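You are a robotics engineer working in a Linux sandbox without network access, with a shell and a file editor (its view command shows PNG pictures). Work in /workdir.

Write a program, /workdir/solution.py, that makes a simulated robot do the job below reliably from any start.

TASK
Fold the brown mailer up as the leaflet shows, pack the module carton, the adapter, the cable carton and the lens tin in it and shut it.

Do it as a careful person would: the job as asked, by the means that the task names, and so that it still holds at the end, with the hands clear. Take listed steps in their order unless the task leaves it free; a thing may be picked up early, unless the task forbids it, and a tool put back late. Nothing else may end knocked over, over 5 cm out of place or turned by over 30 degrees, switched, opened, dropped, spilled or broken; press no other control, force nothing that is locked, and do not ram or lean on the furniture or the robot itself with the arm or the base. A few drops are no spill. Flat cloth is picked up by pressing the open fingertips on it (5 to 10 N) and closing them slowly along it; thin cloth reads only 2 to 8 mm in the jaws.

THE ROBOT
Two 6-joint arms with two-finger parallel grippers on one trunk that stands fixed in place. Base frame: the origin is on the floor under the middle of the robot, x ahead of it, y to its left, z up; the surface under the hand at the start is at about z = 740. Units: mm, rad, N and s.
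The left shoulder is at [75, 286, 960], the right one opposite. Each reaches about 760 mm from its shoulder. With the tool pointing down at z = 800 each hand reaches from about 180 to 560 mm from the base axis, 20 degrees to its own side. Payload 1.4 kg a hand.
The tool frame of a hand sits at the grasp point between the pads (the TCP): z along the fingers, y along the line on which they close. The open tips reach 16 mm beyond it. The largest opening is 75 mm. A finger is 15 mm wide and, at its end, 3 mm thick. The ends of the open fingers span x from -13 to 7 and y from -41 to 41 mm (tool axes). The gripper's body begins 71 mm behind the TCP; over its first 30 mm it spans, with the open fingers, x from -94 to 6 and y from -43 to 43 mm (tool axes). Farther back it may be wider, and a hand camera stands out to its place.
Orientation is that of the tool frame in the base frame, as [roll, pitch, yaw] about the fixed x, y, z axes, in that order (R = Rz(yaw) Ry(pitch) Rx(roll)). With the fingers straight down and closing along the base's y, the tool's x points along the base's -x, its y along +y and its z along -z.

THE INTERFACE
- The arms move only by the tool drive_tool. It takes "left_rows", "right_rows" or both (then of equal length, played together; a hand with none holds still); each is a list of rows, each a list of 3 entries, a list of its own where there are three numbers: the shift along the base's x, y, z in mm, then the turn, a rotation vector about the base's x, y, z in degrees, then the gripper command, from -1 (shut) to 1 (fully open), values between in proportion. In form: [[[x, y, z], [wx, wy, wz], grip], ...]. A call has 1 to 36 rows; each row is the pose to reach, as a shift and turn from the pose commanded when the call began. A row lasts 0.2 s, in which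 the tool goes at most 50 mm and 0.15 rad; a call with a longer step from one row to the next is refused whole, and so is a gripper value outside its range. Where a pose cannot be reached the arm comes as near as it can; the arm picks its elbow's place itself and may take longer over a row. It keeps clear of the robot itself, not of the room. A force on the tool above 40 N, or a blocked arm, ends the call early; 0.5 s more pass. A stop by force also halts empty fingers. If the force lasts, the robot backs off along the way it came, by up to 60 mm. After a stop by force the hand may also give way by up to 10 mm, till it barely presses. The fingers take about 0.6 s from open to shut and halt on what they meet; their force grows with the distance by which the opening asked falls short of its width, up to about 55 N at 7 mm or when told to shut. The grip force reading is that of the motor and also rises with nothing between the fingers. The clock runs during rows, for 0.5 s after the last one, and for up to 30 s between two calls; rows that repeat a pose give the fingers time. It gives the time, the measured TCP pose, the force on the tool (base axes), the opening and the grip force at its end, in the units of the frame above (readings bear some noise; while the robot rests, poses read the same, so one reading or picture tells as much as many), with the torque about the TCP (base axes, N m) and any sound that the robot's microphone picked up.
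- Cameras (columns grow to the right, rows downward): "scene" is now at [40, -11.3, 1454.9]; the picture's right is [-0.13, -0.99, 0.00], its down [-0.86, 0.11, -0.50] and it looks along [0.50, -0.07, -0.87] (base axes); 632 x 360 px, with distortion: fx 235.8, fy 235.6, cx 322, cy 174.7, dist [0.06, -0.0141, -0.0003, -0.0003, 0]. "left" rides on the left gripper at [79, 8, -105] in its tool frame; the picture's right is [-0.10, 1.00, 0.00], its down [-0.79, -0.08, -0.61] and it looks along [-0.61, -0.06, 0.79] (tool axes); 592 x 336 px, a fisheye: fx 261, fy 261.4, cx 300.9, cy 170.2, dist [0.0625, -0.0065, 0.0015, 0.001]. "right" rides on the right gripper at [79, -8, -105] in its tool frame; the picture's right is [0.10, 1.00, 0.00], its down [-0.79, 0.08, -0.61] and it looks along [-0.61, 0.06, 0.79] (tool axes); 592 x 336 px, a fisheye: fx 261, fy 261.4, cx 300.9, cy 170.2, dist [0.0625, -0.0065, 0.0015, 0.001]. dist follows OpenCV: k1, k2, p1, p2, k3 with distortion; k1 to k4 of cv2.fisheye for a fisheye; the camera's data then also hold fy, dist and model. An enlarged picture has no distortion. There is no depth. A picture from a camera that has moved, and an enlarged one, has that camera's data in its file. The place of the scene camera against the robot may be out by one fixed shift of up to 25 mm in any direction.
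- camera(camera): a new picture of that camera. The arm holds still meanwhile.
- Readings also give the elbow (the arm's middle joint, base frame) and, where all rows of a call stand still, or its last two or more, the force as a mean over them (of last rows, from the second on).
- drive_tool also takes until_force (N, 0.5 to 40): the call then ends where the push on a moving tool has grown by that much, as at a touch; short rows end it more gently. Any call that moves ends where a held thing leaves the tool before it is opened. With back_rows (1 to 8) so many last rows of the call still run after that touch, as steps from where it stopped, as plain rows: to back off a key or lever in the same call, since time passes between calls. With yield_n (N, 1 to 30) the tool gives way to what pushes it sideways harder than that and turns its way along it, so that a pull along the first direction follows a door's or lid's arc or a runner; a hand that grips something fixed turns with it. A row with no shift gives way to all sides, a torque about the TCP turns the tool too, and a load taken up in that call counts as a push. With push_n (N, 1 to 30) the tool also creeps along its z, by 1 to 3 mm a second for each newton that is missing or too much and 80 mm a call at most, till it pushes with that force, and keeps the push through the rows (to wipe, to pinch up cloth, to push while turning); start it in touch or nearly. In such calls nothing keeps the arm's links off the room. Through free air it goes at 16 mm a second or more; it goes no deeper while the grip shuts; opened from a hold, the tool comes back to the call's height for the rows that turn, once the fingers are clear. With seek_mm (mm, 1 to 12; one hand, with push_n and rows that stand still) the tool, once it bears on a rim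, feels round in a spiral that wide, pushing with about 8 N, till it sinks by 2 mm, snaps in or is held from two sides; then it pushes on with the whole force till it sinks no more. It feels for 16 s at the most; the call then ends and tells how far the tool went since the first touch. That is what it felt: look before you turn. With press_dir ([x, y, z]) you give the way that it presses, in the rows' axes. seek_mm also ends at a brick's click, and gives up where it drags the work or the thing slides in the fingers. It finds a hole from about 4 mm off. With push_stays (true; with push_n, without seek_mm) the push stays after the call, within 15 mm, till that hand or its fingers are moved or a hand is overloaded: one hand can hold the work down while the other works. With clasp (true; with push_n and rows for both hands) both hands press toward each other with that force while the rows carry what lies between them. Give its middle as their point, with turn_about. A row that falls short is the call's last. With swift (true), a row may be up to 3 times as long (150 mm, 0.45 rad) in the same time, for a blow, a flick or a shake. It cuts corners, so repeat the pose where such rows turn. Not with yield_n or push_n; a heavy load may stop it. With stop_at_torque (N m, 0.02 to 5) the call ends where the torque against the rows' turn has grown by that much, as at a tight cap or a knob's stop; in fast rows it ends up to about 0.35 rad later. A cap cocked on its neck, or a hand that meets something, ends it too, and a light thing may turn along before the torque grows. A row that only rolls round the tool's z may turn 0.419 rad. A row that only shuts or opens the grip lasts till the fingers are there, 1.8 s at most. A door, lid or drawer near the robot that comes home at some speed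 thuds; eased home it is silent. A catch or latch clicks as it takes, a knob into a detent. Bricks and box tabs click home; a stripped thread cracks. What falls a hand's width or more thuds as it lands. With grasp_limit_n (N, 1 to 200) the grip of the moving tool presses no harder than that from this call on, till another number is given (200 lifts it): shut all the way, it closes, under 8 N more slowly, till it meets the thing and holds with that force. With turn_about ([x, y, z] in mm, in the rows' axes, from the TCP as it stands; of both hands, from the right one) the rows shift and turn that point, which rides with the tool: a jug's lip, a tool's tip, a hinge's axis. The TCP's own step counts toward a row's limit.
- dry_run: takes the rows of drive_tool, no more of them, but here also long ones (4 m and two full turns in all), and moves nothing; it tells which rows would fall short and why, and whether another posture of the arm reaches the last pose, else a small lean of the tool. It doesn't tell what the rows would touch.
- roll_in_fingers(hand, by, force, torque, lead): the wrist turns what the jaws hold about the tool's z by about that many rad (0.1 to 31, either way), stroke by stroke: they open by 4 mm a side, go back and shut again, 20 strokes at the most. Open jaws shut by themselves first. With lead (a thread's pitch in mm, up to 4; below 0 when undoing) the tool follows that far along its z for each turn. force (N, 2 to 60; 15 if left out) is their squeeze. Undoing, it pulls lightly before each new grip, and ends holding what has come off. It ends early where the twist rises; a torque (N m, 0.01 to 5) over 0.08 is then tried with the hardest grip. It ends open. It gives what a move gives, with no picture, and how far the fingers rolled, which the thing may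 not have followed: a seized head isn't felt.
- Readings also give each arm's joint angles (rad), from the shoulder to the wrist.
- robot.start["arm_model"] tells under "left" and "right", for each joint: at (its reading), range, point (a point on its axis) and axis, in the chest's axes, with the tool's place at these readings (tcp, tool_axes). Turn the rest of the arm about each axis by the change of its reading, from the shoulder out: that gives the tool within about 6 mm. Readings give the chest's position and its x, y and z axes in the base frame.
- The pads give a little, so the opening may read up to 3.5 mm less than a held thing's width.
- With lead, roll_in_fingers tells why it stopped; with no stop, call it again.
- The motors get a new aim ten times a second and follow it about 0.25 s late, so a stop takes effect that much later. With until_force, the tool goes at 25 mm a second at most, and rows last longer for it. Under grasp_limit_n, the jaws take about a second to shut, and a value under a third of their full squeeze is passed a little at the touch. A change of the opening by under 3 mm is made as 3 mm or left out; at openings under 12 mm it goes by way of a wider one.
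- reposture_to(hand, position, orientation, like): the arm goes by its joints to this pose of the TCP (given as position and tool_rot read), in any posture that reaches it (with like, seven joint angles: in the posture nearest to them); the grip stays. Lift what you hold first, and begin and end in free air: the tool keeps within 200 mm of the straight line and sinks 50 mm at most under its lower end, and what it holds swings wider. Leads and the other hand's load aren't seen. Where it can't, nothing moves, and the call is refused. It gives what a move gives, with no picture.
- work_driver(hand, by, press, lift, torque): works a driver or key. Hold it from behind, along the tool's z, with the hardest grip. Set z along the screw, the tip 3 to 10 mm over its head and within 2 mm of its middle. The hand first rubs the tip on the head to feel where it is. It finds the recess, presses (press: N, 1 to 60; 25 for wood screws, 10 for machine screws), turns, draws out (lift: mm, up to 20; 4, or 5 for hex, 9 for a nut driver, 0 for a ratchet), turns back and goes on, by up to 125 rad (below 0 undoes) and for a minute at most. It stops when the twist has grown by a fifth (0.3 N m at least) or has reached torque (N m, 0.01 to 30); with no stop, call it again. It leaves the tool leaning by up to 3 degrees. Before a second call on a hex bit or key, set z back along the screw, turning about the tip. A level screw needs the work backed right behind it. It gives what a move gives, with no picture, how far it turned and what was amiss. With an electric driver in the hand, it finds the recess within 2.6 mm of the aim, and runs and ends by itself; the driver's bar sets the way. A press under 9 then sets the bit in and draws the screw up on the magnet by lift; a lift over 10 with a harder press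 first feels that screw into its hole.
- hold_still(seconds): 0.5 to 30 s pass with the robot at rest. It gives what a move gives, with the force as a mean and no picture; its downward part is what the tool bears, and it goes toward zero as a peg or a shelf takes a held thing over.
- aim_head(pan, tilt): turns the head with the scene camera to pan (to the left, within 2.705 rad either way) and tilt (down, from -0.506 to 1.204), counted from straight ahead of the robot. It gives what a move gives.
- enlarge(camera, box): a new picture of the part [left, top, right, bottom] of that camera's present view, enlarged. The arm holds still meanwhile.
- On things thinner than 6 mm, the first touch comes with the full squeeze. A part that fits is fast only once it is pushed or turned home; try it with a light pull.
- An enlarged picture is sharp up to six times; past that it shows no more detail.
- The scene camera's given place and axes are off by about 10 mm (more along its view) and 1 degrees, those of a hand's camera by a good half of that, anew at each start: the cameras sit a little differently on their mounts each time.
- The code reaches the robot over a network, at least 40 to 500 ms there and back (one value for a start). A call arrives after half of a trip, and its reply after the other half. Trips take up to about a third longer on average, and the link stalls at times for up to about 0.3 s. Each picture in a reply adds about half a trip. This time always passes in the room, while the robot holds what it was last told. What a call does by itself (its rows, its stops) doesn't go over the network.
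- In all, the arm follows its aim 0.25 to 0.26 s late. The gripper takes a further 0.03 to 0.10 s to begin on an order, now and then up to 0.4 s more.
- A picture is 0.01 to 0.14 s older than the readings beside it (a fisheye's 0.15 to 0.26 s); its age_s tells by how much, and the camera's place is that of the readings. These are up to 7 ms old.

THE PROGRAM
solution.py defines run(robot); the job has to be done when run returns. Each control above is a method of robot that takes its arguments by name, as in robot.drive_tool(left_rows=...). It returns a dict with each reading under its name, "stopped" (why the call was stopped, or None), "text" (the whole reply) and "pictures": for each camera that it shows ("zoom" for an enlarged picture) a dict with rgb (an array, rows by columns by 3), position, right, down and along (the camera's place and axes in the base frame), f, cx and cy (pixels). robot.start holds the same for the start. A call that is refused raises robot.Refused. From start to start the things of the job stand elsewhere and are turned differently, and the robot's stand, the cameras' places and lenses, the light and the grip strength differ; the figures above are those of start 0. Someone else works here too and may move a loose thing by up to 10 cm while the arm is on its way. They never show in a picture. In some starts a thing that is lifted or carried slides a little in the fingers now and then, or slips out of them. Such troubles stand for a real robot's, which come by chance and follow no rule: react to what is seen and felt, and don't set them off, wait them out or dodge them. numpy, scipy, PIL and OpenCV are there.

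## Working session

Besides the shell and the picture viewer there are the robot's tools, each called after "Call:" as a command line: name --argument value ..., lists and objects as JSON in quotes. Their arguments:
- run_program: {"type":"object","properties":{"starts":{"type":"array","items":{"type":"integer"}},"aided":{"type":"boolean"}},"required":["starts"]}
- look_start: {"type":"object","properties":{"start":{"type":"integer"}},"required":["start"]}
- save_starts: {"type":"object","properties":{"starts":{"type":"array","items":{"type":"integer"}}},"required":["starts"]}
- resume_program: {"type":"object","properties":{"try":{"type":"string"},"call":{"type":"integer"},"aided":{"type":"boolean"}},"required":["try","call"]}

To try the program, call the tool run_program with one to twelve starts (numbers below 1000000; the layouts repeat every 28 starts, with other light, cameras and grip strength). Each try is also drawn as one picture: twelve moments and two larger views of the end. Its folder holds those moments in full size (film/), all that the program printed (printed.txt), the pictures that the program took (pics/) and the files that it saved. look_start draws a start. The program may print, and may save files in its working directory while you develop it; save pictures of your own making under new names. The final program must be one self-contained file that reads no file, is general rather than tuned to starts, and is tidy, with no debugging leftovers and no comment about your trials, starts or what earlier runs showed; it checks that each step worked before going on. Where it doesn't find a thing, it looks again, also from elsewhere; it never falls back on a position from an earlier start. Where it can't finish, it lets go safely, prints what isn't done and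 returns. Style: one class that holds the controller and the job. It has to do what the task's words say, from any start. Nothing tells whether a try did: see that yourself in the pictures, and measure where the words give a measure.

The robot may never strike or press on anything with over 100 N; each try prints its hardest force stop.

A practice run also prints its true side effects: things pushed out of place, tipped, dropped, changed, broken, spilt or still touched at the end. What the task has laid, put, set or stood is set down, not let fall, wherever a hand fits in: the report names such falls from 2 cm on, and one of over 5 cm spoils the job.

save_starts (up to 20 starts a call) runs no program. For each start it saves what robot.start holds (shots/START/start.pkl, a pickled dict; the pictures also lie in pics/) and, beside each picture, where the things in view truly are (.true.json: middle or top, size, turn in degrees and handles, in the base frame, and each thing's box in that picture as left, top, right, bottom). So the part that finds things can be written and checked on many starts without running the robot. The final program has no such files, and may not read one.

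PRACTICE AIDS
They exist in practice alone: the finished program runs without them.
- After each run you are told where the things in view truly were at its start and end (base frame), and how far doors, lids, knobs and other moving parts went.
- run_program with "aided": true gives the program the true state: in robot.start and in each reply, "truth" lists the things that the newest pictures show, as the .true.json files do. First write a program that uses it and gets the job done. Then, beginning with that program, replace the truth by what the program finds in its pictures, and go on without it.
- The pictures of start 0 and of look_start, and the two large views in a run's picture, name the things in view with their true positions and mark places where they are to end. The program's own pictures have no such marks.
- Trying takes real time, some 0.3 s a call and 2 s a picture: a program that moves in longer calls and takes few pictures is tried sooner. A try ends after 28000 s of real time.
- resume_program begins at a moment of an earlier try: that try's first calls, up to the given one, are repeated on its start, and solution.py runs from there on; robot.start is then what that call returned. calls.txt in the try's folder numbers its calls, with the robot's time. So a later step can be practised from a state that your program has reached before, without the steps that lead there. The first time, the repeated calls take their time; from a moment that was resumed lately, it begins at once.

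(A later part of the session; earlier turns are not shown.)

```bash
cd /workdir && ls && wc -l src/*.py x.py solution.py && cat x.py
```

```text
a1.py
a2.py
a3.py
a4.py
a5.py
build.py
core.py
e1.py
fake.py
g3.py
geo.py
lib.py
model.py
mont.py
off.py
opt.py
pics
reach.py
runs
shots
solution.py
src
start0
t1.py
t2.py
tmp
v.py
x.py
  306 src/a_head.py
  269 src/b_ctl.py
   54 src/c_fold.py
   90 src/dev.py
   68 x.py
  791 solution.py
 1578 total
def steady(p,h):
    R=tilt(h,20,27); s=SIDE[h]
    p.move(**{h:[p.at(R,(s*70,-30,120),grip=-1),p.at(R,(s*22,-5,70))]}); p.hold(h,R,(s*22,-5),14)
def ears(p,h):
    s=SIDE[h]; n=h[0]
    ear=Crease(np.array([s*95,56.5,11]),(s,0,0),(0,-1,0))
    p.move(**{h:[p.at(tilt(h,48,5),(s*190,80,70),grip=-1),p.at(tilt(h,48,0),(s*175,92,25)),p.at(tilt(h,48,0),(s*136,90,12))]})
    for e,r,o,a,b,c in [(-10,41,5,48,0,0),(20,41,5,48,0,0),(55,40,4,46,12,0),(90,39,3,45,28,0),(120,39,4,35,38,20),(143,39,5,25,42,20),(154,39,5,22,42,20)]:
        along,normal=swung(ear,e); p.state(**{n+'be':max(e,-9)})
        p.move(speed=9,**{h:[p.at(tilt(h,a,b,c),ear.origin+r*along-(o+1.5)*normal,push=(0.8 if e<130 else 1.5)*normal)]}); e>130 and p.tell(f'be {e}',[h])
    p.robot.hold_still(seconds=3); p.state(**{n+'be':80})
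    p.move(speed=15,**{h:[p.at(tilt(h,30,35,10),(s*72,2,25),push=(0,0,0)),p.at(tilt(h,30,30,10),(s*85,-10,75))]}); p.tell('be',[])
    ear=Crease(np.array([s*95,-56.5,11]),(s,0,0),(0,1,0))
    p.move(**{h:[p.at(tilt(h,40,20,90),(s*140,-88,80)),p.at(tilt(h,44,20,90),(s*136,-86,12))]})
    for e,r,o,b in [(-10,41,3,20),(20,41,3,20),(55,40,4,15),(90,39,4,8),(120,39,4,2),(150,39,4,0)]:
        along,normal=swung(ear,e); p.state(**{n+'fe':max(e,-9)})
        p.move(speed=9,**{h:[p.at(tilt(h,45,b,90),ear.origin+r*along-(o+1.5)*normal,push=0.8*normal)]}); e>130 and p.tell(f'fe {e}',[h])
    p.robot.hold_still(seconds=3)
    p.state(**{n+'fe':85}); p.move(speed=12,**{h:[p.at(tilt(h,35,5,90),(s*70,-14,35),push=(0,0,0)),p.at(tilt(h,35,10,90),(s*85,-14,85))]}); p.tell('fe',[])
def nudges(p,h):
    s=SIDE[h]; R=tilt(h,25,10,90)
    p.move(**{h:[p.at(R,(s*75,-88,85),grip=-1),p.at(R,(s*70,-82,42))]})
    p.state(F=90); p.move(speed=6,**{h:[p.at(R,(s*70,-60,42),push=(0,1.5,0))]}); p.tell('nudge F',[h])
    p.move(speed=12,**{h:[p.at(R,(s*70,-80,42),push=(0,0,0)),p.at(R,(s*100,-80,90))]}); p.tell('left F',[])
    R=lean(40,s*90)
    p.move(**{h:[p.at(tilt(h,35,10,30),(s*190,0,80)),p.at(R,(s*180,100,45)),p.at(R,(s*80,95,42))]})
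    p.state(B=90); p.move(speed=6,**{h:[p.at(R,(s*70,66,42),push=(0,-1.5,0))]}); p.tell('nudge B',[h])
    p.move(speed=12,**{h:[p.at(R,(s*80,92,42),push=(0,0,0))]}); p.move(**{h:[p.at(R,(s*190,95,50))]}); p.tell('left B',[])
def aside(p,h):
    s=SIDE[h]; p.let_go(h,75); p.move(**{h:[p.at(tilt(h,30,15),(s*190,-20,110))]})
def edge_fold(p,h,R,crease,radius,degrees,N,f,back):
    out=np.array(crease.out,float); edge=crease.origin+(radius+3)*out-(0,0,1)
    p.move(**{h:[p.at(R,edge+11*out+(0,0,45),grip=-1),p.at(R,edge+11*out+(0,0,10))]})
    p.move(speed=4,**{h:[p.at(R,edge+11*out,push=(0,0,-2.5)),p.at(R,edge,push=-2*out-(0,0,2.5)),p.at(R,edge,push=-(N+1.5)*out-(0,0,1.5))]}); p.tell('edge',[h])
    def st(a,share=1):
        along,normal=swung(crease,a)
        return p.at(R,crease.origin+radius*along+3*np.cos(np.radians(min(a,90)))*out,push=share*(f*min(1,0.15+a/45)*normal-N*along))
    for part in np.array_split(np.linspace(0,degrees,11)[1:],4):
        p.move(speed=7,**{h:[st(a) for a in part]}); part[-1]>100 and p.tell(f'arc {part[-1]:.0f}',[h])
    p.robot.hold_still(seconds=3)
    p.move(speed=10,**{h:[st(a,k) for a,k in zip(np.linspace(degrees,back,4)[1:],(0.8,0.6,0.3))]}); p.tell('back',[h])
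    p.move(speed=12,**{h:[p.at(R,crease.origin+(radius+25)*swung(crease,back)[0],push=(0,0,0))]}); p.tell('off',[])
    if p.robot.truth and ang(p,'rO')+ang(p,'rT')<10: raise Trouble('missed')
def roll(p,h):
    s=SIDE[h]; n=h[0]; out=np.array([s,0,0]); V=-26
    O=Crease(np.array([s*98.2,V,0]),out,(0,0,1))
    def on(o,t,r,off=0): return O.origin+58*swung(O,o)[0]+r*swung(O,o+t)[0]-off*swung(O,o+t)[1]
    edge_fold(p,h,tilt(h,-1,-2,-2),Crease(np.array([s*156.2,-34,0]),out,(0,0,1)),64.5,128,5.5,1.8,75); p.mark('creased'+n)
    p.state(**{n+'T':65}); R=tilt(h,22,18)
    p.move(speed=12,**{h:[p.at(R,on(0,68,80),grip=0.2),p.at(R,on(0,68,38))]}); 
    p.move(speed=8,**{h:[dict(grip=-1,rows=4),dict(rows=2)]}); p.tell(f'pinch {p.reading[h+"_finger_gap"]}',[h])
    for o,t in [(15,78),(40,88),(72,98)]:
        p.state(**{n+'O':o,n+'T':t-o}); p.move(speed=8,**{h:[p.at(tilt(h,90-t,20),on(o,t-o,38),push=1.5*swung(O,o)[1])]})
    p.tell('carry',[h]); p.robot.hold_still(seconds=2); p.mark('carry'+n)
    p.state(**{n+'O':38,n+'T':56}); p.move(speed=12,**{h:[p.at(tilt(h,0,20),on(45,50,40),push=(0,0,0)),dict(grip=0.3,rows=3),p.at(tilt(h,10,20),(s*140,V,122))]}); p.tell('loose',[])
    def cage(u,w,a,gap,push=(0,0,0),**k):
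        R=tilt(h,a,18); g=gap/38-1; return p.at(R,(s*u,V,w),pad_tip(R,g,out),np.multiply(push,(s,1,1)),grip=g,**k)
    p.move(speed=20,**{h:[cage(215,95,35,48),cage(200,38,44,48)]})
    for u,w,a,gap,f,d,o,t,i in [(160,36,44,48,0.7,0,48,72,0),(125,39,44,48,1.2,0,60,80,0),(102,47,40,48,1.4,0,87,63,0),(101.5,35,30,48,1.2,1,88,88,3),(101,28,12,37,1,1.5,88,90,42),(101,16,2,22,0,1.5,88,90,72),(100.5,14,0,14,0,2,90,90,84),(100,13,0,10,0,2,90,90,90)]:
        p.state(**{n+'O':o,n+'T':t,n+'I':i}); p.move(speed=6,**{h:[cage(u,w,a,gap,(-f,0,-d),rows=3),dict(rows=1)]}); p.tell(f'cage {u} {w} {p.reading[h+"_finger_gap"]}',[h])
        if w==35: p.mark('over'+n)
    p.mark('near'+n)
    p.move(speed=12,**{h:[dict(grip=0,rows=3,push=(0,0,0)),p.at(tilt(h,0,20),(s*94.7,V-15,80))]}); p.tell('rolled',[]); p.mark('rolled'+n)
def experiment(p):
    p.state(F=80,B=80,lfe=-9,rfe=-9,lbe=-9,rbe=-9)
    steady(p,'left'); ears(p,'right'); nudges(p,'right'); p.mark('nudged'); p.state(F=86,B=86)
    roll(p,'right')
    aside(p,'left'); p.park(); p.tell('end',[],pic=True); p.mark('end')
```

Call:
resume_program --try "runs/024_start4" --call 88 --aided true

```text
start 4: the program ran to its end; ended at 309 s after 59 calls; force stops 0; side effects: none; picture: runs/040_start4/film.png
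truly, at the start (base frame, mm): brown mailer middle [469.0, -13.0, 741.0], turned -95.0 degrees; module carton middle [560.0, 412.0, 752.0], turned -91.0 degrees; brown mailer inside top [473.0, -14.0, 743.0], turned -95.0 degrees; adapter middle [460.0, 298.0, 749.0], turned -128.0 degrees; cable carton middle [516.0, -383.0, 748.0], turned 75.0 degrees; lens tin middle [606.0, -279.0, 750.0], turned -121.0 degrees; brown mailer left front ear middle [395.0, 113.0, 741.0], turned to -0.0 degrees (shut 90.0, open 0.0); brown mailer left inner wall middle [486.0, 177.0, 741.0], turned to 0.0 degrees (shut 90.0, open 0.0); brown mailer left wall top middle [483.0, 146.0, 741.0], turned to 0.0 degrees (shut 90.0, open 0.0); brown mailer left outer wall middle [480.0, 114.0, 741.0], turned to -0.0 degrees (shut 90.0, open 0.0); brown mailer front wall middle [384.0, -6.0, 741.0], turned to 0.0 degrees (shut 90.0, open 0.0); brown mailer left back ear middle [563.0, 98.0, 741.0], turned to 0.0 degrees (shut 90.0, open 0.0); brown mailer back wall middle [554.0, -21.0, 741.0], turned to -0.0 degrees (shut 90.0, open 0.0); brown mailer right front ear middle [374.0, -125.0, 741.0], turned to -0.0 degrees (shut 90.0, open 0.0); brown mailer left lid wing middle [648.0, 79.0, 741.0], turned to 0.0 degrees (shut 90.0, open 0.0); brown mailer right inner wall middle [451.0, -204.0, 741.0], turned to 0.0 degrees (shut 90.0, open 0.0)
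truly, at the end (base frame, mm): brown mailer middle [418.0, -16.0, 741.0], turned -89.0 degrees; module carton middle [560.0, 412.0, 752.0], turned -91.0 degrees; brown mailer inside top [422.0, -16.0, 743.0], turned -89.0 degrees; adapter middle [460.0, 298.0, 749.0], turned -128.0 degrees; cable carton middle [516.0, -383.0, 748.0], turned 75.0 degrees; lens tin middle [606.0, -279.0, 750.0], turned -121.0 degrees; power lead middle [455.0, 507.0, 742.0]; brown mailer right wall top middle [419.0, -150.0, 790.0], turned to 61.4 degrees (shut 90.0, open 0.0); brown mailer right inner wall middle [419.0, -125.0, 809.0], turned to 34.1 degrees (shut 90.0, open 0.0); brown mailer left inner wall middle [416.0, 176.0, 742.0], turned to 0.1 degrees (shut 90.0, open 0.0); power lead middle [455.0, 602.0, 742.0]; brown mailer right front ear middle [385.0, -113.0, 771.0], turned to 86.7 degrees (shut 90.0, open 0.0); brown mailer left front ear middle [354.0, 103.0, 769.0], turned to -9.0 degrees (shut 90.0, open 0.0); brown mailer right lid wing middle [479.0, -124.0, 855.0], turned to -0.5 degrees (shut 90.0, open 0.0); brown mailer right outer wall middle [419.0, -133.0, 764.0], turned to 50.6 degrees (shut 90.0, open 0.0); brown mailer left wall top middle [416.0, 144.0, 742.0], turned to 0.4 degrees (shut 90.0, open 0.0)
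truly, parts that move: brown mailer left front ear turns from 90 (shut) to 0 (open) degrees: -0 at the start, -9.1 to -0 on the way, -9 at the end; brown mailer left inner wall turns from 90 (shut) to 0 (open) degrees: 0 at the start, 0 to 0.1 on the way, 0.1 at the end; brown mailer left wall top turns from 90 (shut) to 0 (open) degrees: 0 at the start, 0 to 0.5 on the way, 0.4 at the end; brown mailer left outer wall turns from 90 (shut) to 0 (open) degrees: -0 at the start, -0 to 0.1 on the way, 0.1 at the end; brown mailer front wall turns from 90 (shut) to 0 (open) degrees: 0 at the start, 0 to 91.7 on the way, 85.8 at the end; brown mailer left back ear turns from 90 (shut) to 0 (open) degrees: 0 at the start, -8.9 to 0 on the way, -8.8 at the end; brown mailer back wall turns from 90 (shut) to 0 (open) degrees: -0 at the start, -0 to 92.4 on the way, 85.8 at the end; brown mailer right front ear turns from 90 (shut) to 0 (open) degrees: -0 at the start, -9.1 to 151.1 on the way, 86.7 at the end
[98] be 143: B=78 F=84 lbe=-9 lfe=-9 rbe=141 rfe=-9 box[418,-15,741] -89 t0 | r at[65,34,18] err[-3,7,7] F[2,0,-1]
[99] be 154: L=6 rbe=151 | r at[60,40,16] err[-3,6,5] F[2,-4,0]
[101] be: B=77 F=84 lbe=-9 lfe=-9 rbe=87 rfe=-9
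[108] fe 150: F=81 rfe=151 | r at[65,-34,9] err[1,-1,-2] F[2,-2,1]
[110] fe: B=77 F=78 lbe=-9 lfe=-9 rbe=87 rfe=87
[112] nudge F: F=92 | r at[69,-54,44] err[-1,6,2] F[1,-2,1]
[113] left F: B=77 F=86 L=6 lbe=-9 lfe=-9 rbe=87 rfe=87
[115] nudge B: B=92 | r at[72,66,41] err[2,0,-1] F[1,5,-1]
[117] left B: B=86 F=86 L=5 lbe=-9 lfe=-9 rbe=87
MARK nudged call 117 clock 243.7
[119] edge:  | r at[222,-35,-2] err[-2,-1,-1] F[7,2,1]
[122] arc 102: rI=13 rO=2 rT=93 | r at[145,-37,52] err[3,-2,-11] F[2,-4,0]
[123] arc 128: B=85 rT=107 | r at[136,-35,44] err[20,-1,-7] F[5,-3,3]
[125] back: rI=6 rT=73 | r at[173,-34,59] err[0,0,-4] F[-2,3,-1]
[126] off: B=85 F=86 lbe=-9 lfe=-9 rI=5 rT=60 rfe=87
MARK creasedr call 126 clock 265.6
[128] pinch 2.2: rT=62 | r at[171,-29,32] err[1,-3,-3] F[0,0,1]
[131] carry: rI=-1 rO=68 rT=33 box[417,-16,741] -89 t0 | r at[114,-31,89] err[3,-5,-3] F[5,-4,-1]
MARK carryr call 132 clock 275.0
[133] loose: B=85 F=86 L=5 lbe=-9 lfe=-9 rI=3 rT=51 rfe=87
[135] cage 160 36 48.9: rI=5 rO=46 rT=72 box[418,-16,741] -89 t0 | r at[142,-28,52] err[0,-2,-1] F[2,0,1]
[136] cage 125 39 48.9: rI=7 rO=62 rT=83 | r at[105,-27,57] err[-2,-1,2] F[2,1,0]
[137] cage 102 47 49.0: rO=86 rT=66 rbe=89 rfe=89 | r at[85,-26,61] err[1,0,-2] F[3,0,-2]
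[138] cage 101.5 35 49.0: rO=90 rT=82 | r at[79,-25,49] err[-2,1,2] F[2,-2,2]
MARK overr call 138 clock 290.9
[139] cage 101 28 35.1: rI=28 rT=98 | r at[82,-24,37] err[-1,2,6] F[3,-3,4]
[140] cage 101 16 20.0: rI=61 | r at[89,-23,29] err[-1,3,13] F[2,-3,9]
[141] cage 100.5 14 18.5: rI=62 | r at[90,-23,29] err[-3,3,15] F[5,-5,12]
[142] cage 100 13 18.1: rI=64 | r at[92,-23,29] err[-3,3,16] F[5,-3,12]
MARK nearr call 142 clock 298.2
[143] rolled: B=86 F=86 lfe=-9 rI=34 rO=51 rT=62 rbe=87 rfe=87
MARK rolledr call 143 clock 300.7
[147] end: lfe=-9 rI=34 rO=51 rT=61 rfe=87
MARK end call 147 clock 308.1
real time 82 cpu 1
```

View /workdir/runs/040_start4/film.png

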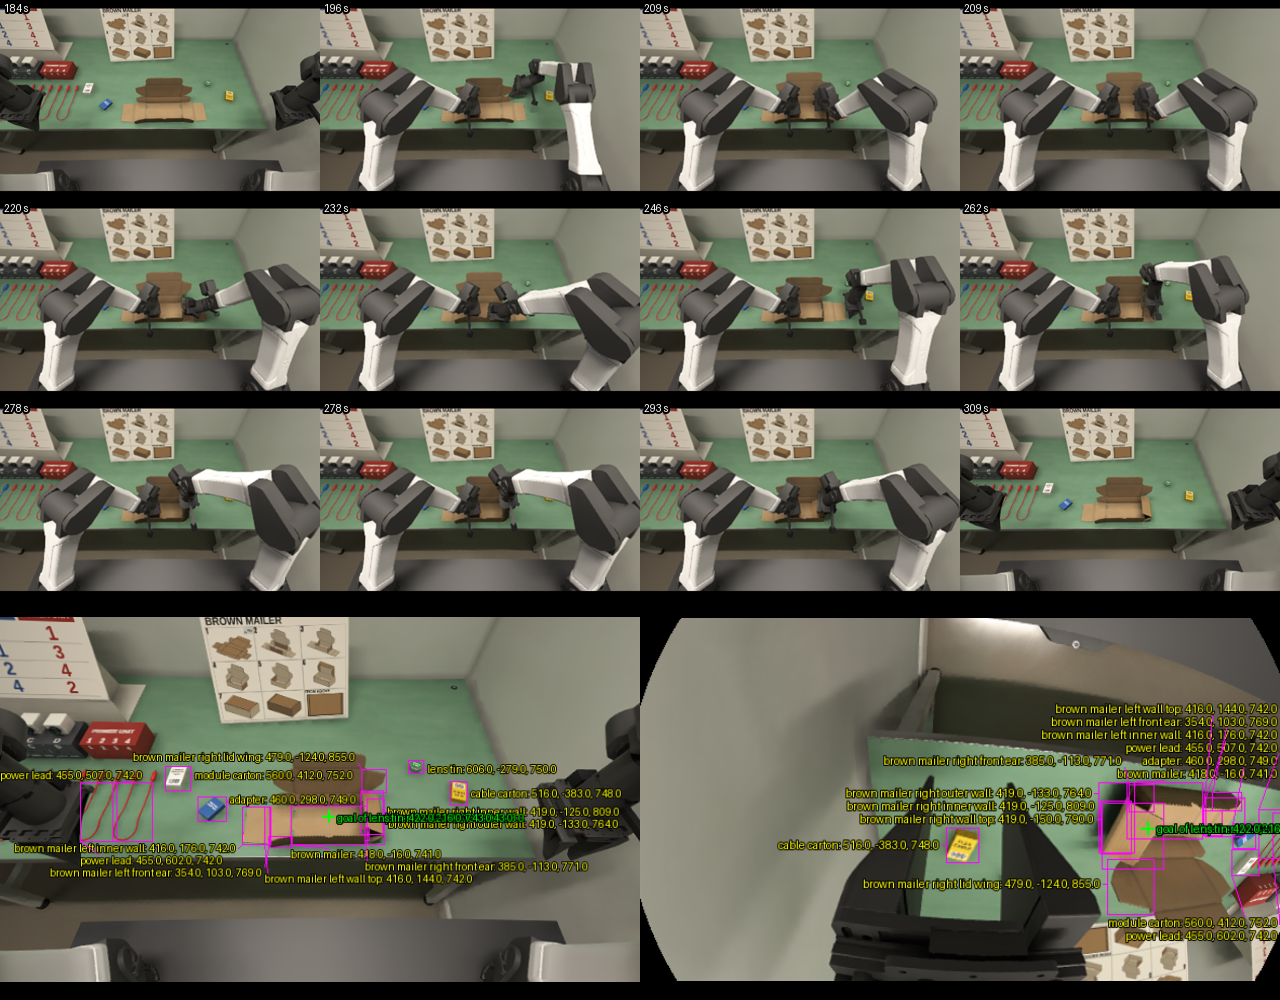

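```bash
cd /workdir && cat src/a_head.py src/c_fold.py src/dev.py; ls runs/040_start4 runs/040_start4/film
```

```text
"""Folds a roll-end mailer from its flat blank, packs four things in it and shuts it.

Lengths are in mm and angles in degrees, but for joint angles and rotation vectors (rad).
A pose is a 4x4 matrix. A hand's pose is that of its fingertips. The mailer's frame has its
origin in the middle of the floor panel, u along the front wall, v toward the lid and w up.
"""
import re
from collections import namedtuple

import cv2
import numpy as np
from scipy.optimize import least_squares
from scipy.spatial.transform import Rotation

HANDS = ("left", "right")
SIDE = {"left": -1, "right": 1}
JOINTS = [0, 1, 3, 4, 5, 6]
TIP = 16.0
LAG = np.radians([0.2, 0.45, 0.45, 0.45, 0.4, 0.35])
STIFFNESS = np.array([80.0, 80.0, 80.0, 10.0, 10.0, 10.0])
OPENING = 76.0
CARD = 3.0

HALF_OUTLINE = [
    (0, -102.8), (5.5, -104.3), (9.5, -108.3), (11, -113.8), (95, -113.8), (95, -112.2),
    (121.6, -110.3), (146.3, -96.3), (146.3, -63), (142.8, -59.3), (142.8, -58), (156.2, -58),
    (156.2, -53.8), (218, -50.8), (218, -41), (220.8, -38.5), (220.8, -21), (218, -18.5),
    (218, 18.5), (220.8, 21), (220.8, 38.5), (218, 41), (218, 50.8), (156.2, 53.8), (156.2, 58),
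    (142.8, 58), (142.8, 59.3), (146.3, 63), (146.3, 96.5), (121.6, 110.6), (95, 112.5),
    (95, 114.7), (87.3, 114.7), (87.3, 117.3), (94.8, 118.4), (102.8, 122.2), (110.6, 128.2),
    (120.2, 138.6), (127.4, 148.8), (135.6, 163.4), (135.6, 200.6), (87.3, 217.8), (87.3, 224.2),
    (82.3, 224.2), (82.3, 254), (80.6, 263), (76, 270), (69.6, 274.4), (61, 276.2)]
OUTLINE = np.array(HALF_OUTLINE + [(-u, v) for u, v in HALF_OUTLINE[:0:-1]], float)

Arm = namedtuple("Arm", "at limits points axes tip")
View = namedtuple("View", "rgb pose focal centre dist model")
Crease = namedtuple("Crease", "origin out up")


class Trouble(Exception):
    """A step cannot be done."""


# ---------------------------------------------------------------- poses

def turn(vector):
    return cv2.Rodrigues(np.asarray(vector, float))[0]


def turn_vector(rotation):
    return Rotation.from_matrix(rotation).as_rotvec()


def rot_x(degrees):
    return turn([np.radians(degrees), 0, 0])


def rot_y(degrees):
    return turn([0, np.radians(degrees), 0])


def rot_z(degrees):
    return turn([0, 0, np.radians(degrees)])


def pose(rotation=np.eye(3), at=(0, 0, 0)):
    matrix = np.eye(4)
    matrix[:3, :3], matrix[:3, 3] = rotation, at
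    return matrix


def invert(matrix):
    return pose(matrix[:3, :3].T, -matrix[:3, :3].T @ matrix[:3, 3])


def carry(matrix, points):
    return np.asarray(points, float) @ matrix[:3, :3].T + matrix[:3, 3]


def nudge(six):
    return pose(turn(six[3:6]), six[:3])


def gap_between(start, end):
    """Shift and rotation vector that lead from one pose to another."""
    return end[:3, 3] - start[:3, 3], turn_vector(end[:3, :3] @ start[:3, :3].T)


def blend(start, end, share):
    shift, spin = gap_between(start, end)
    return pose(turn(spin * share) @ start[:3, :3], start[:3, 3] + shift * share)


def squared(matrix):
    left, _, right = np.linalg.svd(matrix)
    return left @ right


def unit(vector):
    vector = np.asarray(vector, float)
    return vector / (np.linalg.norm(vector, axis=-1, keepdims=True) + 1e-12)


def heading(matrix):
    return np.degrees(np.arctan2(matrix[1, 0], matrix[0, 0]))


def wrap(degrees):
    return (degrees + 180) % 360 - 180


def aim(along, camera_side):
    """Hand rotation with the fingers along one direction and the camera toward another."""
    z = unit(along)
    y = unit(np.cross(z, camera_side))
    return np.column_stack([np.cross(y, z), y, z])


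def lean(degrees, toward, camera_side=None):
    """Hand rotation with the fingers off plumb, pointing to a bearing counted from v toward -u.
    The camera is level with the fingers on the robot's side, if no other side is given."""
    if camera_side is None:
        camera_side = rot_z(toward) @ (-np.sign(toward), 0, 0)
    return aim(rot_z(toward) @ rot_x(degrees) @ (0, 0, -1), camera_side)


def tilt(hand, inward, ahead, spin=0):
    """Hand rotation in the mailer's frame: from plumb with the camera toward the robot, the camera
    is spun to the hand's own side, and the fingers are pointed ahead and toward the middle."""
    s = SIDE[hand]
    return rot_y(s * inward) @ rot_x(ahead) @ rot_z(s * spin) @ aim((0, 0, -1), (0, -1, 0))


def swung(crease, degrees):
    """Direction from a crease along its panel at that fold, and the way the panel moves there."""
    c, s = np.cos(np.radians(degrees)), np.sin(np.radians(degrees))
    out, up = np.array(crease.out, float), np.array(crease.up, float)
    return c * out + s * up, c * up - s * out


def pad_tip(rotation, grip, side):
    """The end of the pad of that finger which is on the given side, in the hand's frame."""
    return np.array([0, np.sign(rotation[:, 1] @ side) * (grip + 1) * OPENING / 4, 0])


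# ---------------------------------------------------------------- arms

def make_arm(model, chest):
    tool = pose(squared(np.array(model["tool_axes"]).T), np.add(model["tcp"], chest))
    return Arm(np.array(model["at"])[JOINTS], np.array(model["range"])[JOINTS],
               np.array(model["point"])[JOINTS] + chest, unit(np.array(model["axis"])[JOINTS]),
               tool @ pose(at=(0, 0, TIP)))


def chain(arm, angles):
    """Fingertip pose, and a point on and the direction of each joint's axis."""
    link, points, axes = np.eye(4), np.empty((6, 3)), np.empty((6, 3))
    for i in range(6):
        points[i], axes[i] = carry(link, arm.points[i]), link[:3, :3] @ arm.axes[i]
        rotation = turn(arm.axes[i] * (angles[i] - arm.at[i]))
        link = link @ pose(rotation, arm.points[i] - rotation @ arm.points[i])
    return link @ arm.tip, points, axes


def forward(arm, angles):
    return chain(arm, angles)[0]


def jacobian(arm, angles):
    tip, points, axes = chain(arm, angles)
    return tip, np.vstack([np.cross(axes, tip[:3, 3] - points).T, axes.T])


def inverse(arm, goal, angles, margin=0.03):
    """Joint angles near the given ones that reach the goal, or None."""
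    weight = np.array([1, 1, 1, 200, 200, 200.0])
    low, high = arm.limits[:, 0] + margin, arm.limits[:, 1] - margin
    for _ in range(40):
        tip, jac = jacobian(arm, angles)
        error = np.concatenate(gap_between(tip, goal)) * weight
        if np.abs(error).max() < 0.05:
            return angles
        jac = jac * weight[:, None]
        step = np.linalg.solve(jac.T @ jac + 25 * np.eye(6), jac.T @ error)
        angles = np.clip(angles + step * min(1, 0.4 / np.abs(step).max()), low, high)
    return None


# ---------------------------------------------------------------- pictures

def make_view(picture):
    axes = squared(np.array([picture["right"], picture["down"], picture["along"]], float).T)
    return View(picture["rgb"], pose(axes, picture["position"]),
                np.array([picture["f"], picture.get("fy", picture["f"])]),
                np.array([picture["cx"], picture["cy"]]), picture.get("dist"), picture.get("model"))


def project(view, points, camera=None):
    """Pixels of points in the base frame."""
    local = carry(invert(view.pose if camera is None else camera), points)
    k = view.dist
    if view.model == "fisheye":
        radius = np.hypot(local[..., 0], local[..., 1]) + 1e-9
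        t = np.arctan2(radius, local[..., 2])
        bent = t * (1 + t**2 * (k[0] + t**2 * (k[1] + t**2 * (k[2] + t**2 * k[3]))))
        flat = local[..., :2] * (bent / radius)[..., None]
    else:
        flat = local[..., :2] / np.maximum(local[..., 2:], 1e-3)
        if view.model:
            r2 = np.minimum((flat**2).sum(-1, keepdims=True), 4)
            flat = flat * (1 + k[0] * r2 + k[1] * r2**2 + k[4] * r2**3)
    return flat * view.focal + view.centre


def sample(image, pixels):
    pixels = np.clip(pixels, -1e4, 1e4).astype(np.float32)
    return cv2.remap(image, pixels[..., 0], pixels[..., 1], cv2.INTER_LINEAR)


def top_view(view, corner, size, step, height):
    """The picture laid on a level plane; rows run along x and columns along y."""
    x, y = np.meshgrid(np.arange(0, size[0], step), np.arange(0, size[1], step), indexing="ij")
    grid = np.stack([x + corner[0], y + corner[1], np.full(x.shape, height)], -1)
    return sample(view.rgb, project(view, grid))


def card_map(rgb):
    """+1 on brown card, -1 on the green mat, 0 elsewhere."""
    r, g, b = np.moveaxis(rgb.astype(np.float32), -1, 0)
    total = r + g + b + 30
    brown = ((r - g) / total > 0.015) & ((g - b) / total > 0.02) & (b > 0.35 * r) & (total > 150)
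    green = ((g - r) / total > 0.03) & (g > b) & (total > 110)
    return brown.astype(np.float32) - green


def outline_marks(polygon, step=5.0):
    """Points along an anticlockwise outline, with its direction and outward normal there."""
    points, along = [], []
    for start, end in zip(polygon, np.roll(polygon, -1, 0)):
        length = np.linalg.norm(end - start)
        if length >= 7:
            count = max(1, int((length - 3) / step))
            shares = (1.5 + (length - 3) * (np.arange(count) + 0.5) / count) / length
            points += [start + (end - start) * share for share in shares]
            along += [(end - start) / length] * count
    points, along = np.array(points), np.array(along)
    zero = np.zeros(len(points))
    return np.c_[points, zero], np.c_[along, zero], np.c_[along[:, 1], -along[:, 0], zero]


def find_card_edges(view, points, along, outward, reach):
    """Looks across each expected edge for a step from card to mat."""
    pixels = project(view, points)
    tangent = project(view, points + along) - pixels
    normal = unit(np.c_[tangent[:, 1], -tangent[:, 0]])
    normal *= np.sign((normal * (project(view, points + outward) - pixels)).sum(1))[:, None]
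    steps = np.arange(-reach - 4, reach + 4.01, 0.5)
    image = cv2.GaussianBlur(view.rgb.astype(np.float32), (0, 0), 0.7)
    strip = sample(image, pixels[:, None] + normal[:, None] * steps[None, :, None])
    kind = card_map(strip)
    fall = strip[:, 6:-10, 0] - strip[:, 10:-6, 0]
    score = fall / (strip[:, 6:-10, 0] + 20) * (kind[:, 2:-14] > 0) * (kind[:, 16:] < 0)
    rows, best = np.arange(len(points)), score.argmax(1)
    found = (score[rows, best] > 0.05) & (best > 0) & (best < score.shape[1] - 1)
    best = np.clip(best, 1, score.shape[1] - 2)
    a, b, c = (fall[rows, best + k] for k in (-1, 0, 1))
    offset = steps[8:-8][best] + 0.5 * np.clip(0.5 * (a - c) / np.minimum(a - 2 * b + c, -1e-6), -1, 1)
    return found, (pixels + normal * offset[:, None])[found], normal[found]


def blank_marks(blank):
    points, along, outward = outline_marks(OUTLINE)
    return (carry(blank, points + (0, 0, CARD / 2)), along @ blank[:3, :3].T,
            outward @ blank[:3, :3].T)


def locate_camera(view, blank):
    """The camera's pose as the flat blank shows it, with the covariance of that; or None."""
    points, along, outward = blank_marks(blank)
    kind = cv2.GaussianBlur(card_map(view.rgb), (0, 0), 2)
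    probes = np.stack([points - 7 * outward, points + 7 * outward])
    swings = np.radians(np.arange(-7.5, 7.6, 1.25))

    def contrast(camera):
        inside, outside = sample(kind, project(view, probes, camera))
        return (np.maximum(inside, 0) * np.maximum(-outside, 0)).sum()

    view = view._replace(pose=max((view.pose @ pose(turn([a, b, c])) for a in swings for b in swings
                                   for c in swings[2:-2:2]), key=contrast))
    for reach in np.array([14, 10, 6, 3, 3]) * max(1, view.focal[0] / 400):
        found, pixels, normal = find_card_edges(view, points, along, outward, round(reach))
        if found.sum() < 50:
            return None

        def misfit(six):
            seen = project(view, points[found], view.pose @ nudge(six))
            return np.r_[((seen - pixels) * normal).sum(1), six[:3] * 0.03, six[3:] * 6]

        fit = least_squares(misfit, np.zeros(6), loss="cauchy", f_scale=max(0.5, reach / 6),
                            x_scale=[1, 1, 1, 0.01, 0.01, 0.01])
        view = view._replace(pose=view.pose @ nudge(fit.x))
    if np.median(np.abs(fit.fun)) > 0.5:
        return None
    return view.pose, np.linalg.inv(fit.jac.T @ fit.jac + 1e-6 * np.eye(6))



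    # ------------------------------------------------------------ working on the mailer

    def at(self, rotation, point, part=(0, 0, 0), push=None, **more):
        """A station in the mailer's frame that brings a part of the hand to a point."""
        if push is not None:
            more["push"] = self.box[:3, :3] @ push
        return dict(pose=self.box @ pose(rotation, np.subtract(point, rotation @ part)), **more)

    def where(self, hand, part=(0, 0, 0)):
        return carry(invert(self.box) @ self.actual(hand), part)

    def on_arc(self, rotation, crease, degrees, radius, part=(0, 0, 0), inward=0, onward=0, **more):
        """A station on a panel's outer face, pushing toward the crease and on round it."""
        along, normal = swung(crease, degrees)
        return self.at(rotation, crease.origin + radius * along - CARD / 2 * normal, part,
                       onward * normal - inward * along, **more)

    def fold_felt(self, hand, crease, part=(0, 0, 0)):
        """How far a panel is folded whose outer face the hand bears on."""
        arm = self.where(hand, part) - crease.origin
        out, up = arm @ crease.out, arm @ crease.up
        return (np.degrees(np.arctan2(up, out) + CARD / 2 / np.hypot(up, out)) + 90) % 360 - 90

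    def hold(self, hand, rotation, point, force, grip=-1):
        """Presses the card to the table."""
        point = np.array([*point, 3.5])
        self.move(**{hand: [self.at(rotation, point + (0, 0, 45), grip=grip), self.at(rotation, point + (0, 0, 10))]})
        self.move(speed=6, **{hand: [self.at(rotation, point), dict(push=(0, 0, -force))]})

    def let_go(self, hand, height=40):
        self.move(speed=10, **{hand: [dict(push=(0, 0, 0)), dict(pose=pose(at=(0, 0, height)) @ self.goal(hand))]})

    def meet_edge(self, hand, rotation, grip, edge, out, force):
        """Sets a pad on the table beside a flat panel and pushes it against the panel's edge."""
        part, edge, out = pad_tip(rotation, grip, out), np.array([*edge, -1.0]), np.array(out, float)
        self.move(**{hand: [self.at(rotation, edge + 11 * out + (0, 0, 35), part, grip=grip),
                            self.at(rotation, edge + 11 * out + (0, 0, 10), part)]})
        self.move(speed=4, **{hand: [self.at(rotation, edge + 11 * out, part, (0, 0, -2.5)),
                                     self.at(rotation, edge, part, -2 * out - (0, 0, 2.5)),
                                     self.at(rotation, edge, part, -force * out - (0, 0, 1.5))]})
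        return part

    def press_fold(self, hand, crease, degrees, part=(0, 0, 0), limit=12, seconds=6):
        """Bears on a panel until it is folded that far, and gives the crease time to set."""
        normal = self.box[:3, :3] @ swung(crease, degrees)[1]
        for _ in range(5):
            short = degrees - self.fold_felt(hand, crease, part)
            self.note('   short', short, self.push[hand] @ normal)
            if short < 3 or self.push[hand] @ normal > limit:
                break
            self.move(speed=3, **{hand: [dict(push=self.push[hand] + normal * min(0.16 * short, 2.5))]})
        self.reading = self.robot.hold_still(seconds=seconds)
        return self.fold_felt(hand, crease, part)
    def note(self, *a):
        print(f"[{self.robot.n}]", *[np.round(x, 2).tolist() if isinstance(x, (np.ndarray, float, np.floating)) else x for x in a])

    def mark(self, name):
        import pickle
        d = {k: v for k, v in self.__dict__.items() if k != 'robot'}
        d['reading'] = {k: v for k, v in d['reading'].items() if k != 'pictures'}
        d['arms'] = {h: tuple(a) for h, a in d['arms'].items()}
        d['scene'] = tuple(d['scene']._replace(rgb=d['scene'].rgb * 0))
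        pickle.dump((self.robot.n, d), open(f'mark_{name}.pkl', 'wb'))
        print('MARK', name, 'call', self.robot.n, 'clock', self.reading.get('clock'))

    def state(self, **k):
        pass

    def tell(self, label='', hands=HANDS, pic=False):
        if pic: self.snap()
        shown = self.__dict__.setdefault('shown', {})
        s = ' '.join(f"{k}={v:.0f}" for k, v in sorted(self.robot.fresh.items()) if abs(v - shown.get(k, 0)) > 1.4 or (not hands and abs(v) > 1.4))
        shown.update({k: v for k, v in self.robot.fresh.items() if f'{k}=' in s})
        m = [x for x in self.robot.truth or [] if x['name'] == 'brown mailer']
        b = f" box{[int(c) for c in m[0]['centre']]} {m[0]['yaw']:.0f} t{m[0]['tilt']}" if m else ''
        if b != shown.get('box'): s += b; shown['box'] = b
        for h in hands:
            B = invert(self.box)
            s += f" | {h[0]} at{np.round(carry(B, self.actual(h)[:3, 3])).astype(int).tolist()} err{np.round(B[:3,:3] @ (self.actual(h)[:3, 3] - self.goal(h)[:3, 3])).astype(int).tolist()} F{np.round(B[:3,:3] @ self.reading[h + '_force']).astype(int).tolist()}"
        print(f"[{self.robot.n}] {label}: {s}".replace(', ', ','))

    def snap(self):
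        return self.zoom(carry(self.box, [(-230, -130, 0), (230, -130, 0), (-150, 200, 60), (150, 200, 60)]))


class Proxy:
    def __init__(self, robot, n=0):
        self._r, self.n, self.start, self.Refused, self.truth, self.log = robot, n, robot.start, robot.Refused, robot.start.get('truth'), []
        self.known, self.fresh = {}, {}
    def __getattr__(self, name):
        f = getattr(self._r, name)
        def call(**k):
            self.n += 1
            r = f(**k)
            self.truth = r.get('truth', self.truth)
            if 'truth' in r:
                self.fresh = {short(x['name']): x['now'] for x in r['truth'] if 'now' in x}; self.known.update(self.fresh)
            self.log.append((self.n, name, k, {a: b for a, b in r.items() if a != 'pictures'}))
            if r.get('stopped'): print(f'[{self.n}] STOP', str(r['stopped'])[:90])
            for line in r['text'].split('\n'):
                if any(w in line.lower() for w in ('sound', 'click', 'thud', 'heard', 'crack')): print(f'[{self.n}] SOUND', line)
            return r
        return call


def run(robot):
    import pickle, base64, zlib, traceback, time
    t0 = time.time()
    if STATE:
        n, d = pickle.loads(zlib.decompress(base64.b64decode(STATE)))
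        p = Packer.__new__(Packer); p.__dict__.update(d); p.robot = Proxy(robot, n)
        p.arms = {h: Arm(*a) for h, a in p.arms.items()}; p.scene = View(*p.scene)
    else:
        p = Packer(Proxy(robot))
    try:
        experiment(p)
    except Exception:
        print('\n'.join(l[:160] for l in traceback.format_exc().splitlines() if 'File' in l or not l.startswith(' '))[-700:])
    pickle.dump(p.robot.log, open('log.pkl', 'wb'))
    print('real time', round(time.time() - t0), 'cpu', round(time.process_time()))


def mkst(p):
    def st(R, at, push=None, off=(0, 0, 0), **k):
        B = p.box
        if push is not None: k['push'] = B[:3, :3] @ np.array(push, float)
        return dict(pose=B @ pose(R, np.array(at, float) - R @ np.array(off, float)), **k)
    return st

def ang(p, name):
    return p.robot.fresh.get(name, float('nan'))

def short(name):
    name = name.replace('brown mailer ', '')
    for a, b in [('left ', 'l'), ('right ', 'r'), ('lid wing', 'W'), ('wall top', 'T'), ('outer wall', 'O'), ('inner wall', 'I'), ('front ear', 'fe'), ('back ear', 'be'), ('front wall', 'F'), ('back wall', 'B'), ('tuck flap', 'K'), ('lid', 'L')]:
        name = name.replace(a, b)
    return name

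def refit(p):
    p.park(); v = p.snap(); cam = locate_camera(v, p.box)
    if cam:
        b = v.pose @ invert(cam[0]) @ p.box; p.box = pose(rot_z(heading(b)), (*b[:2, 3], p.table + 1.5))
    p.note('box', cam is not None, p.box[:3, 3], heading(p.box))
runs/040_start4:
calls.txt
film
film.png
log.pkl
mark_carryr.pkl
mark_creasedr.pkl
mark_end.pkl
mark_nearr.pkl
mark_nudged.pkl
mark_overr.pkl
mark_rolledr.pkl
pics
printed.txt
solution.py

runs/040_start4/film:
00_184s.png
01_196s.png
02_209s.png
03_209s.png
04_220s.png
05_232s.png
06_246s.png
07_262s.png
08_278s.png
09_278s.png
10_293s.png
11_309s.png
```

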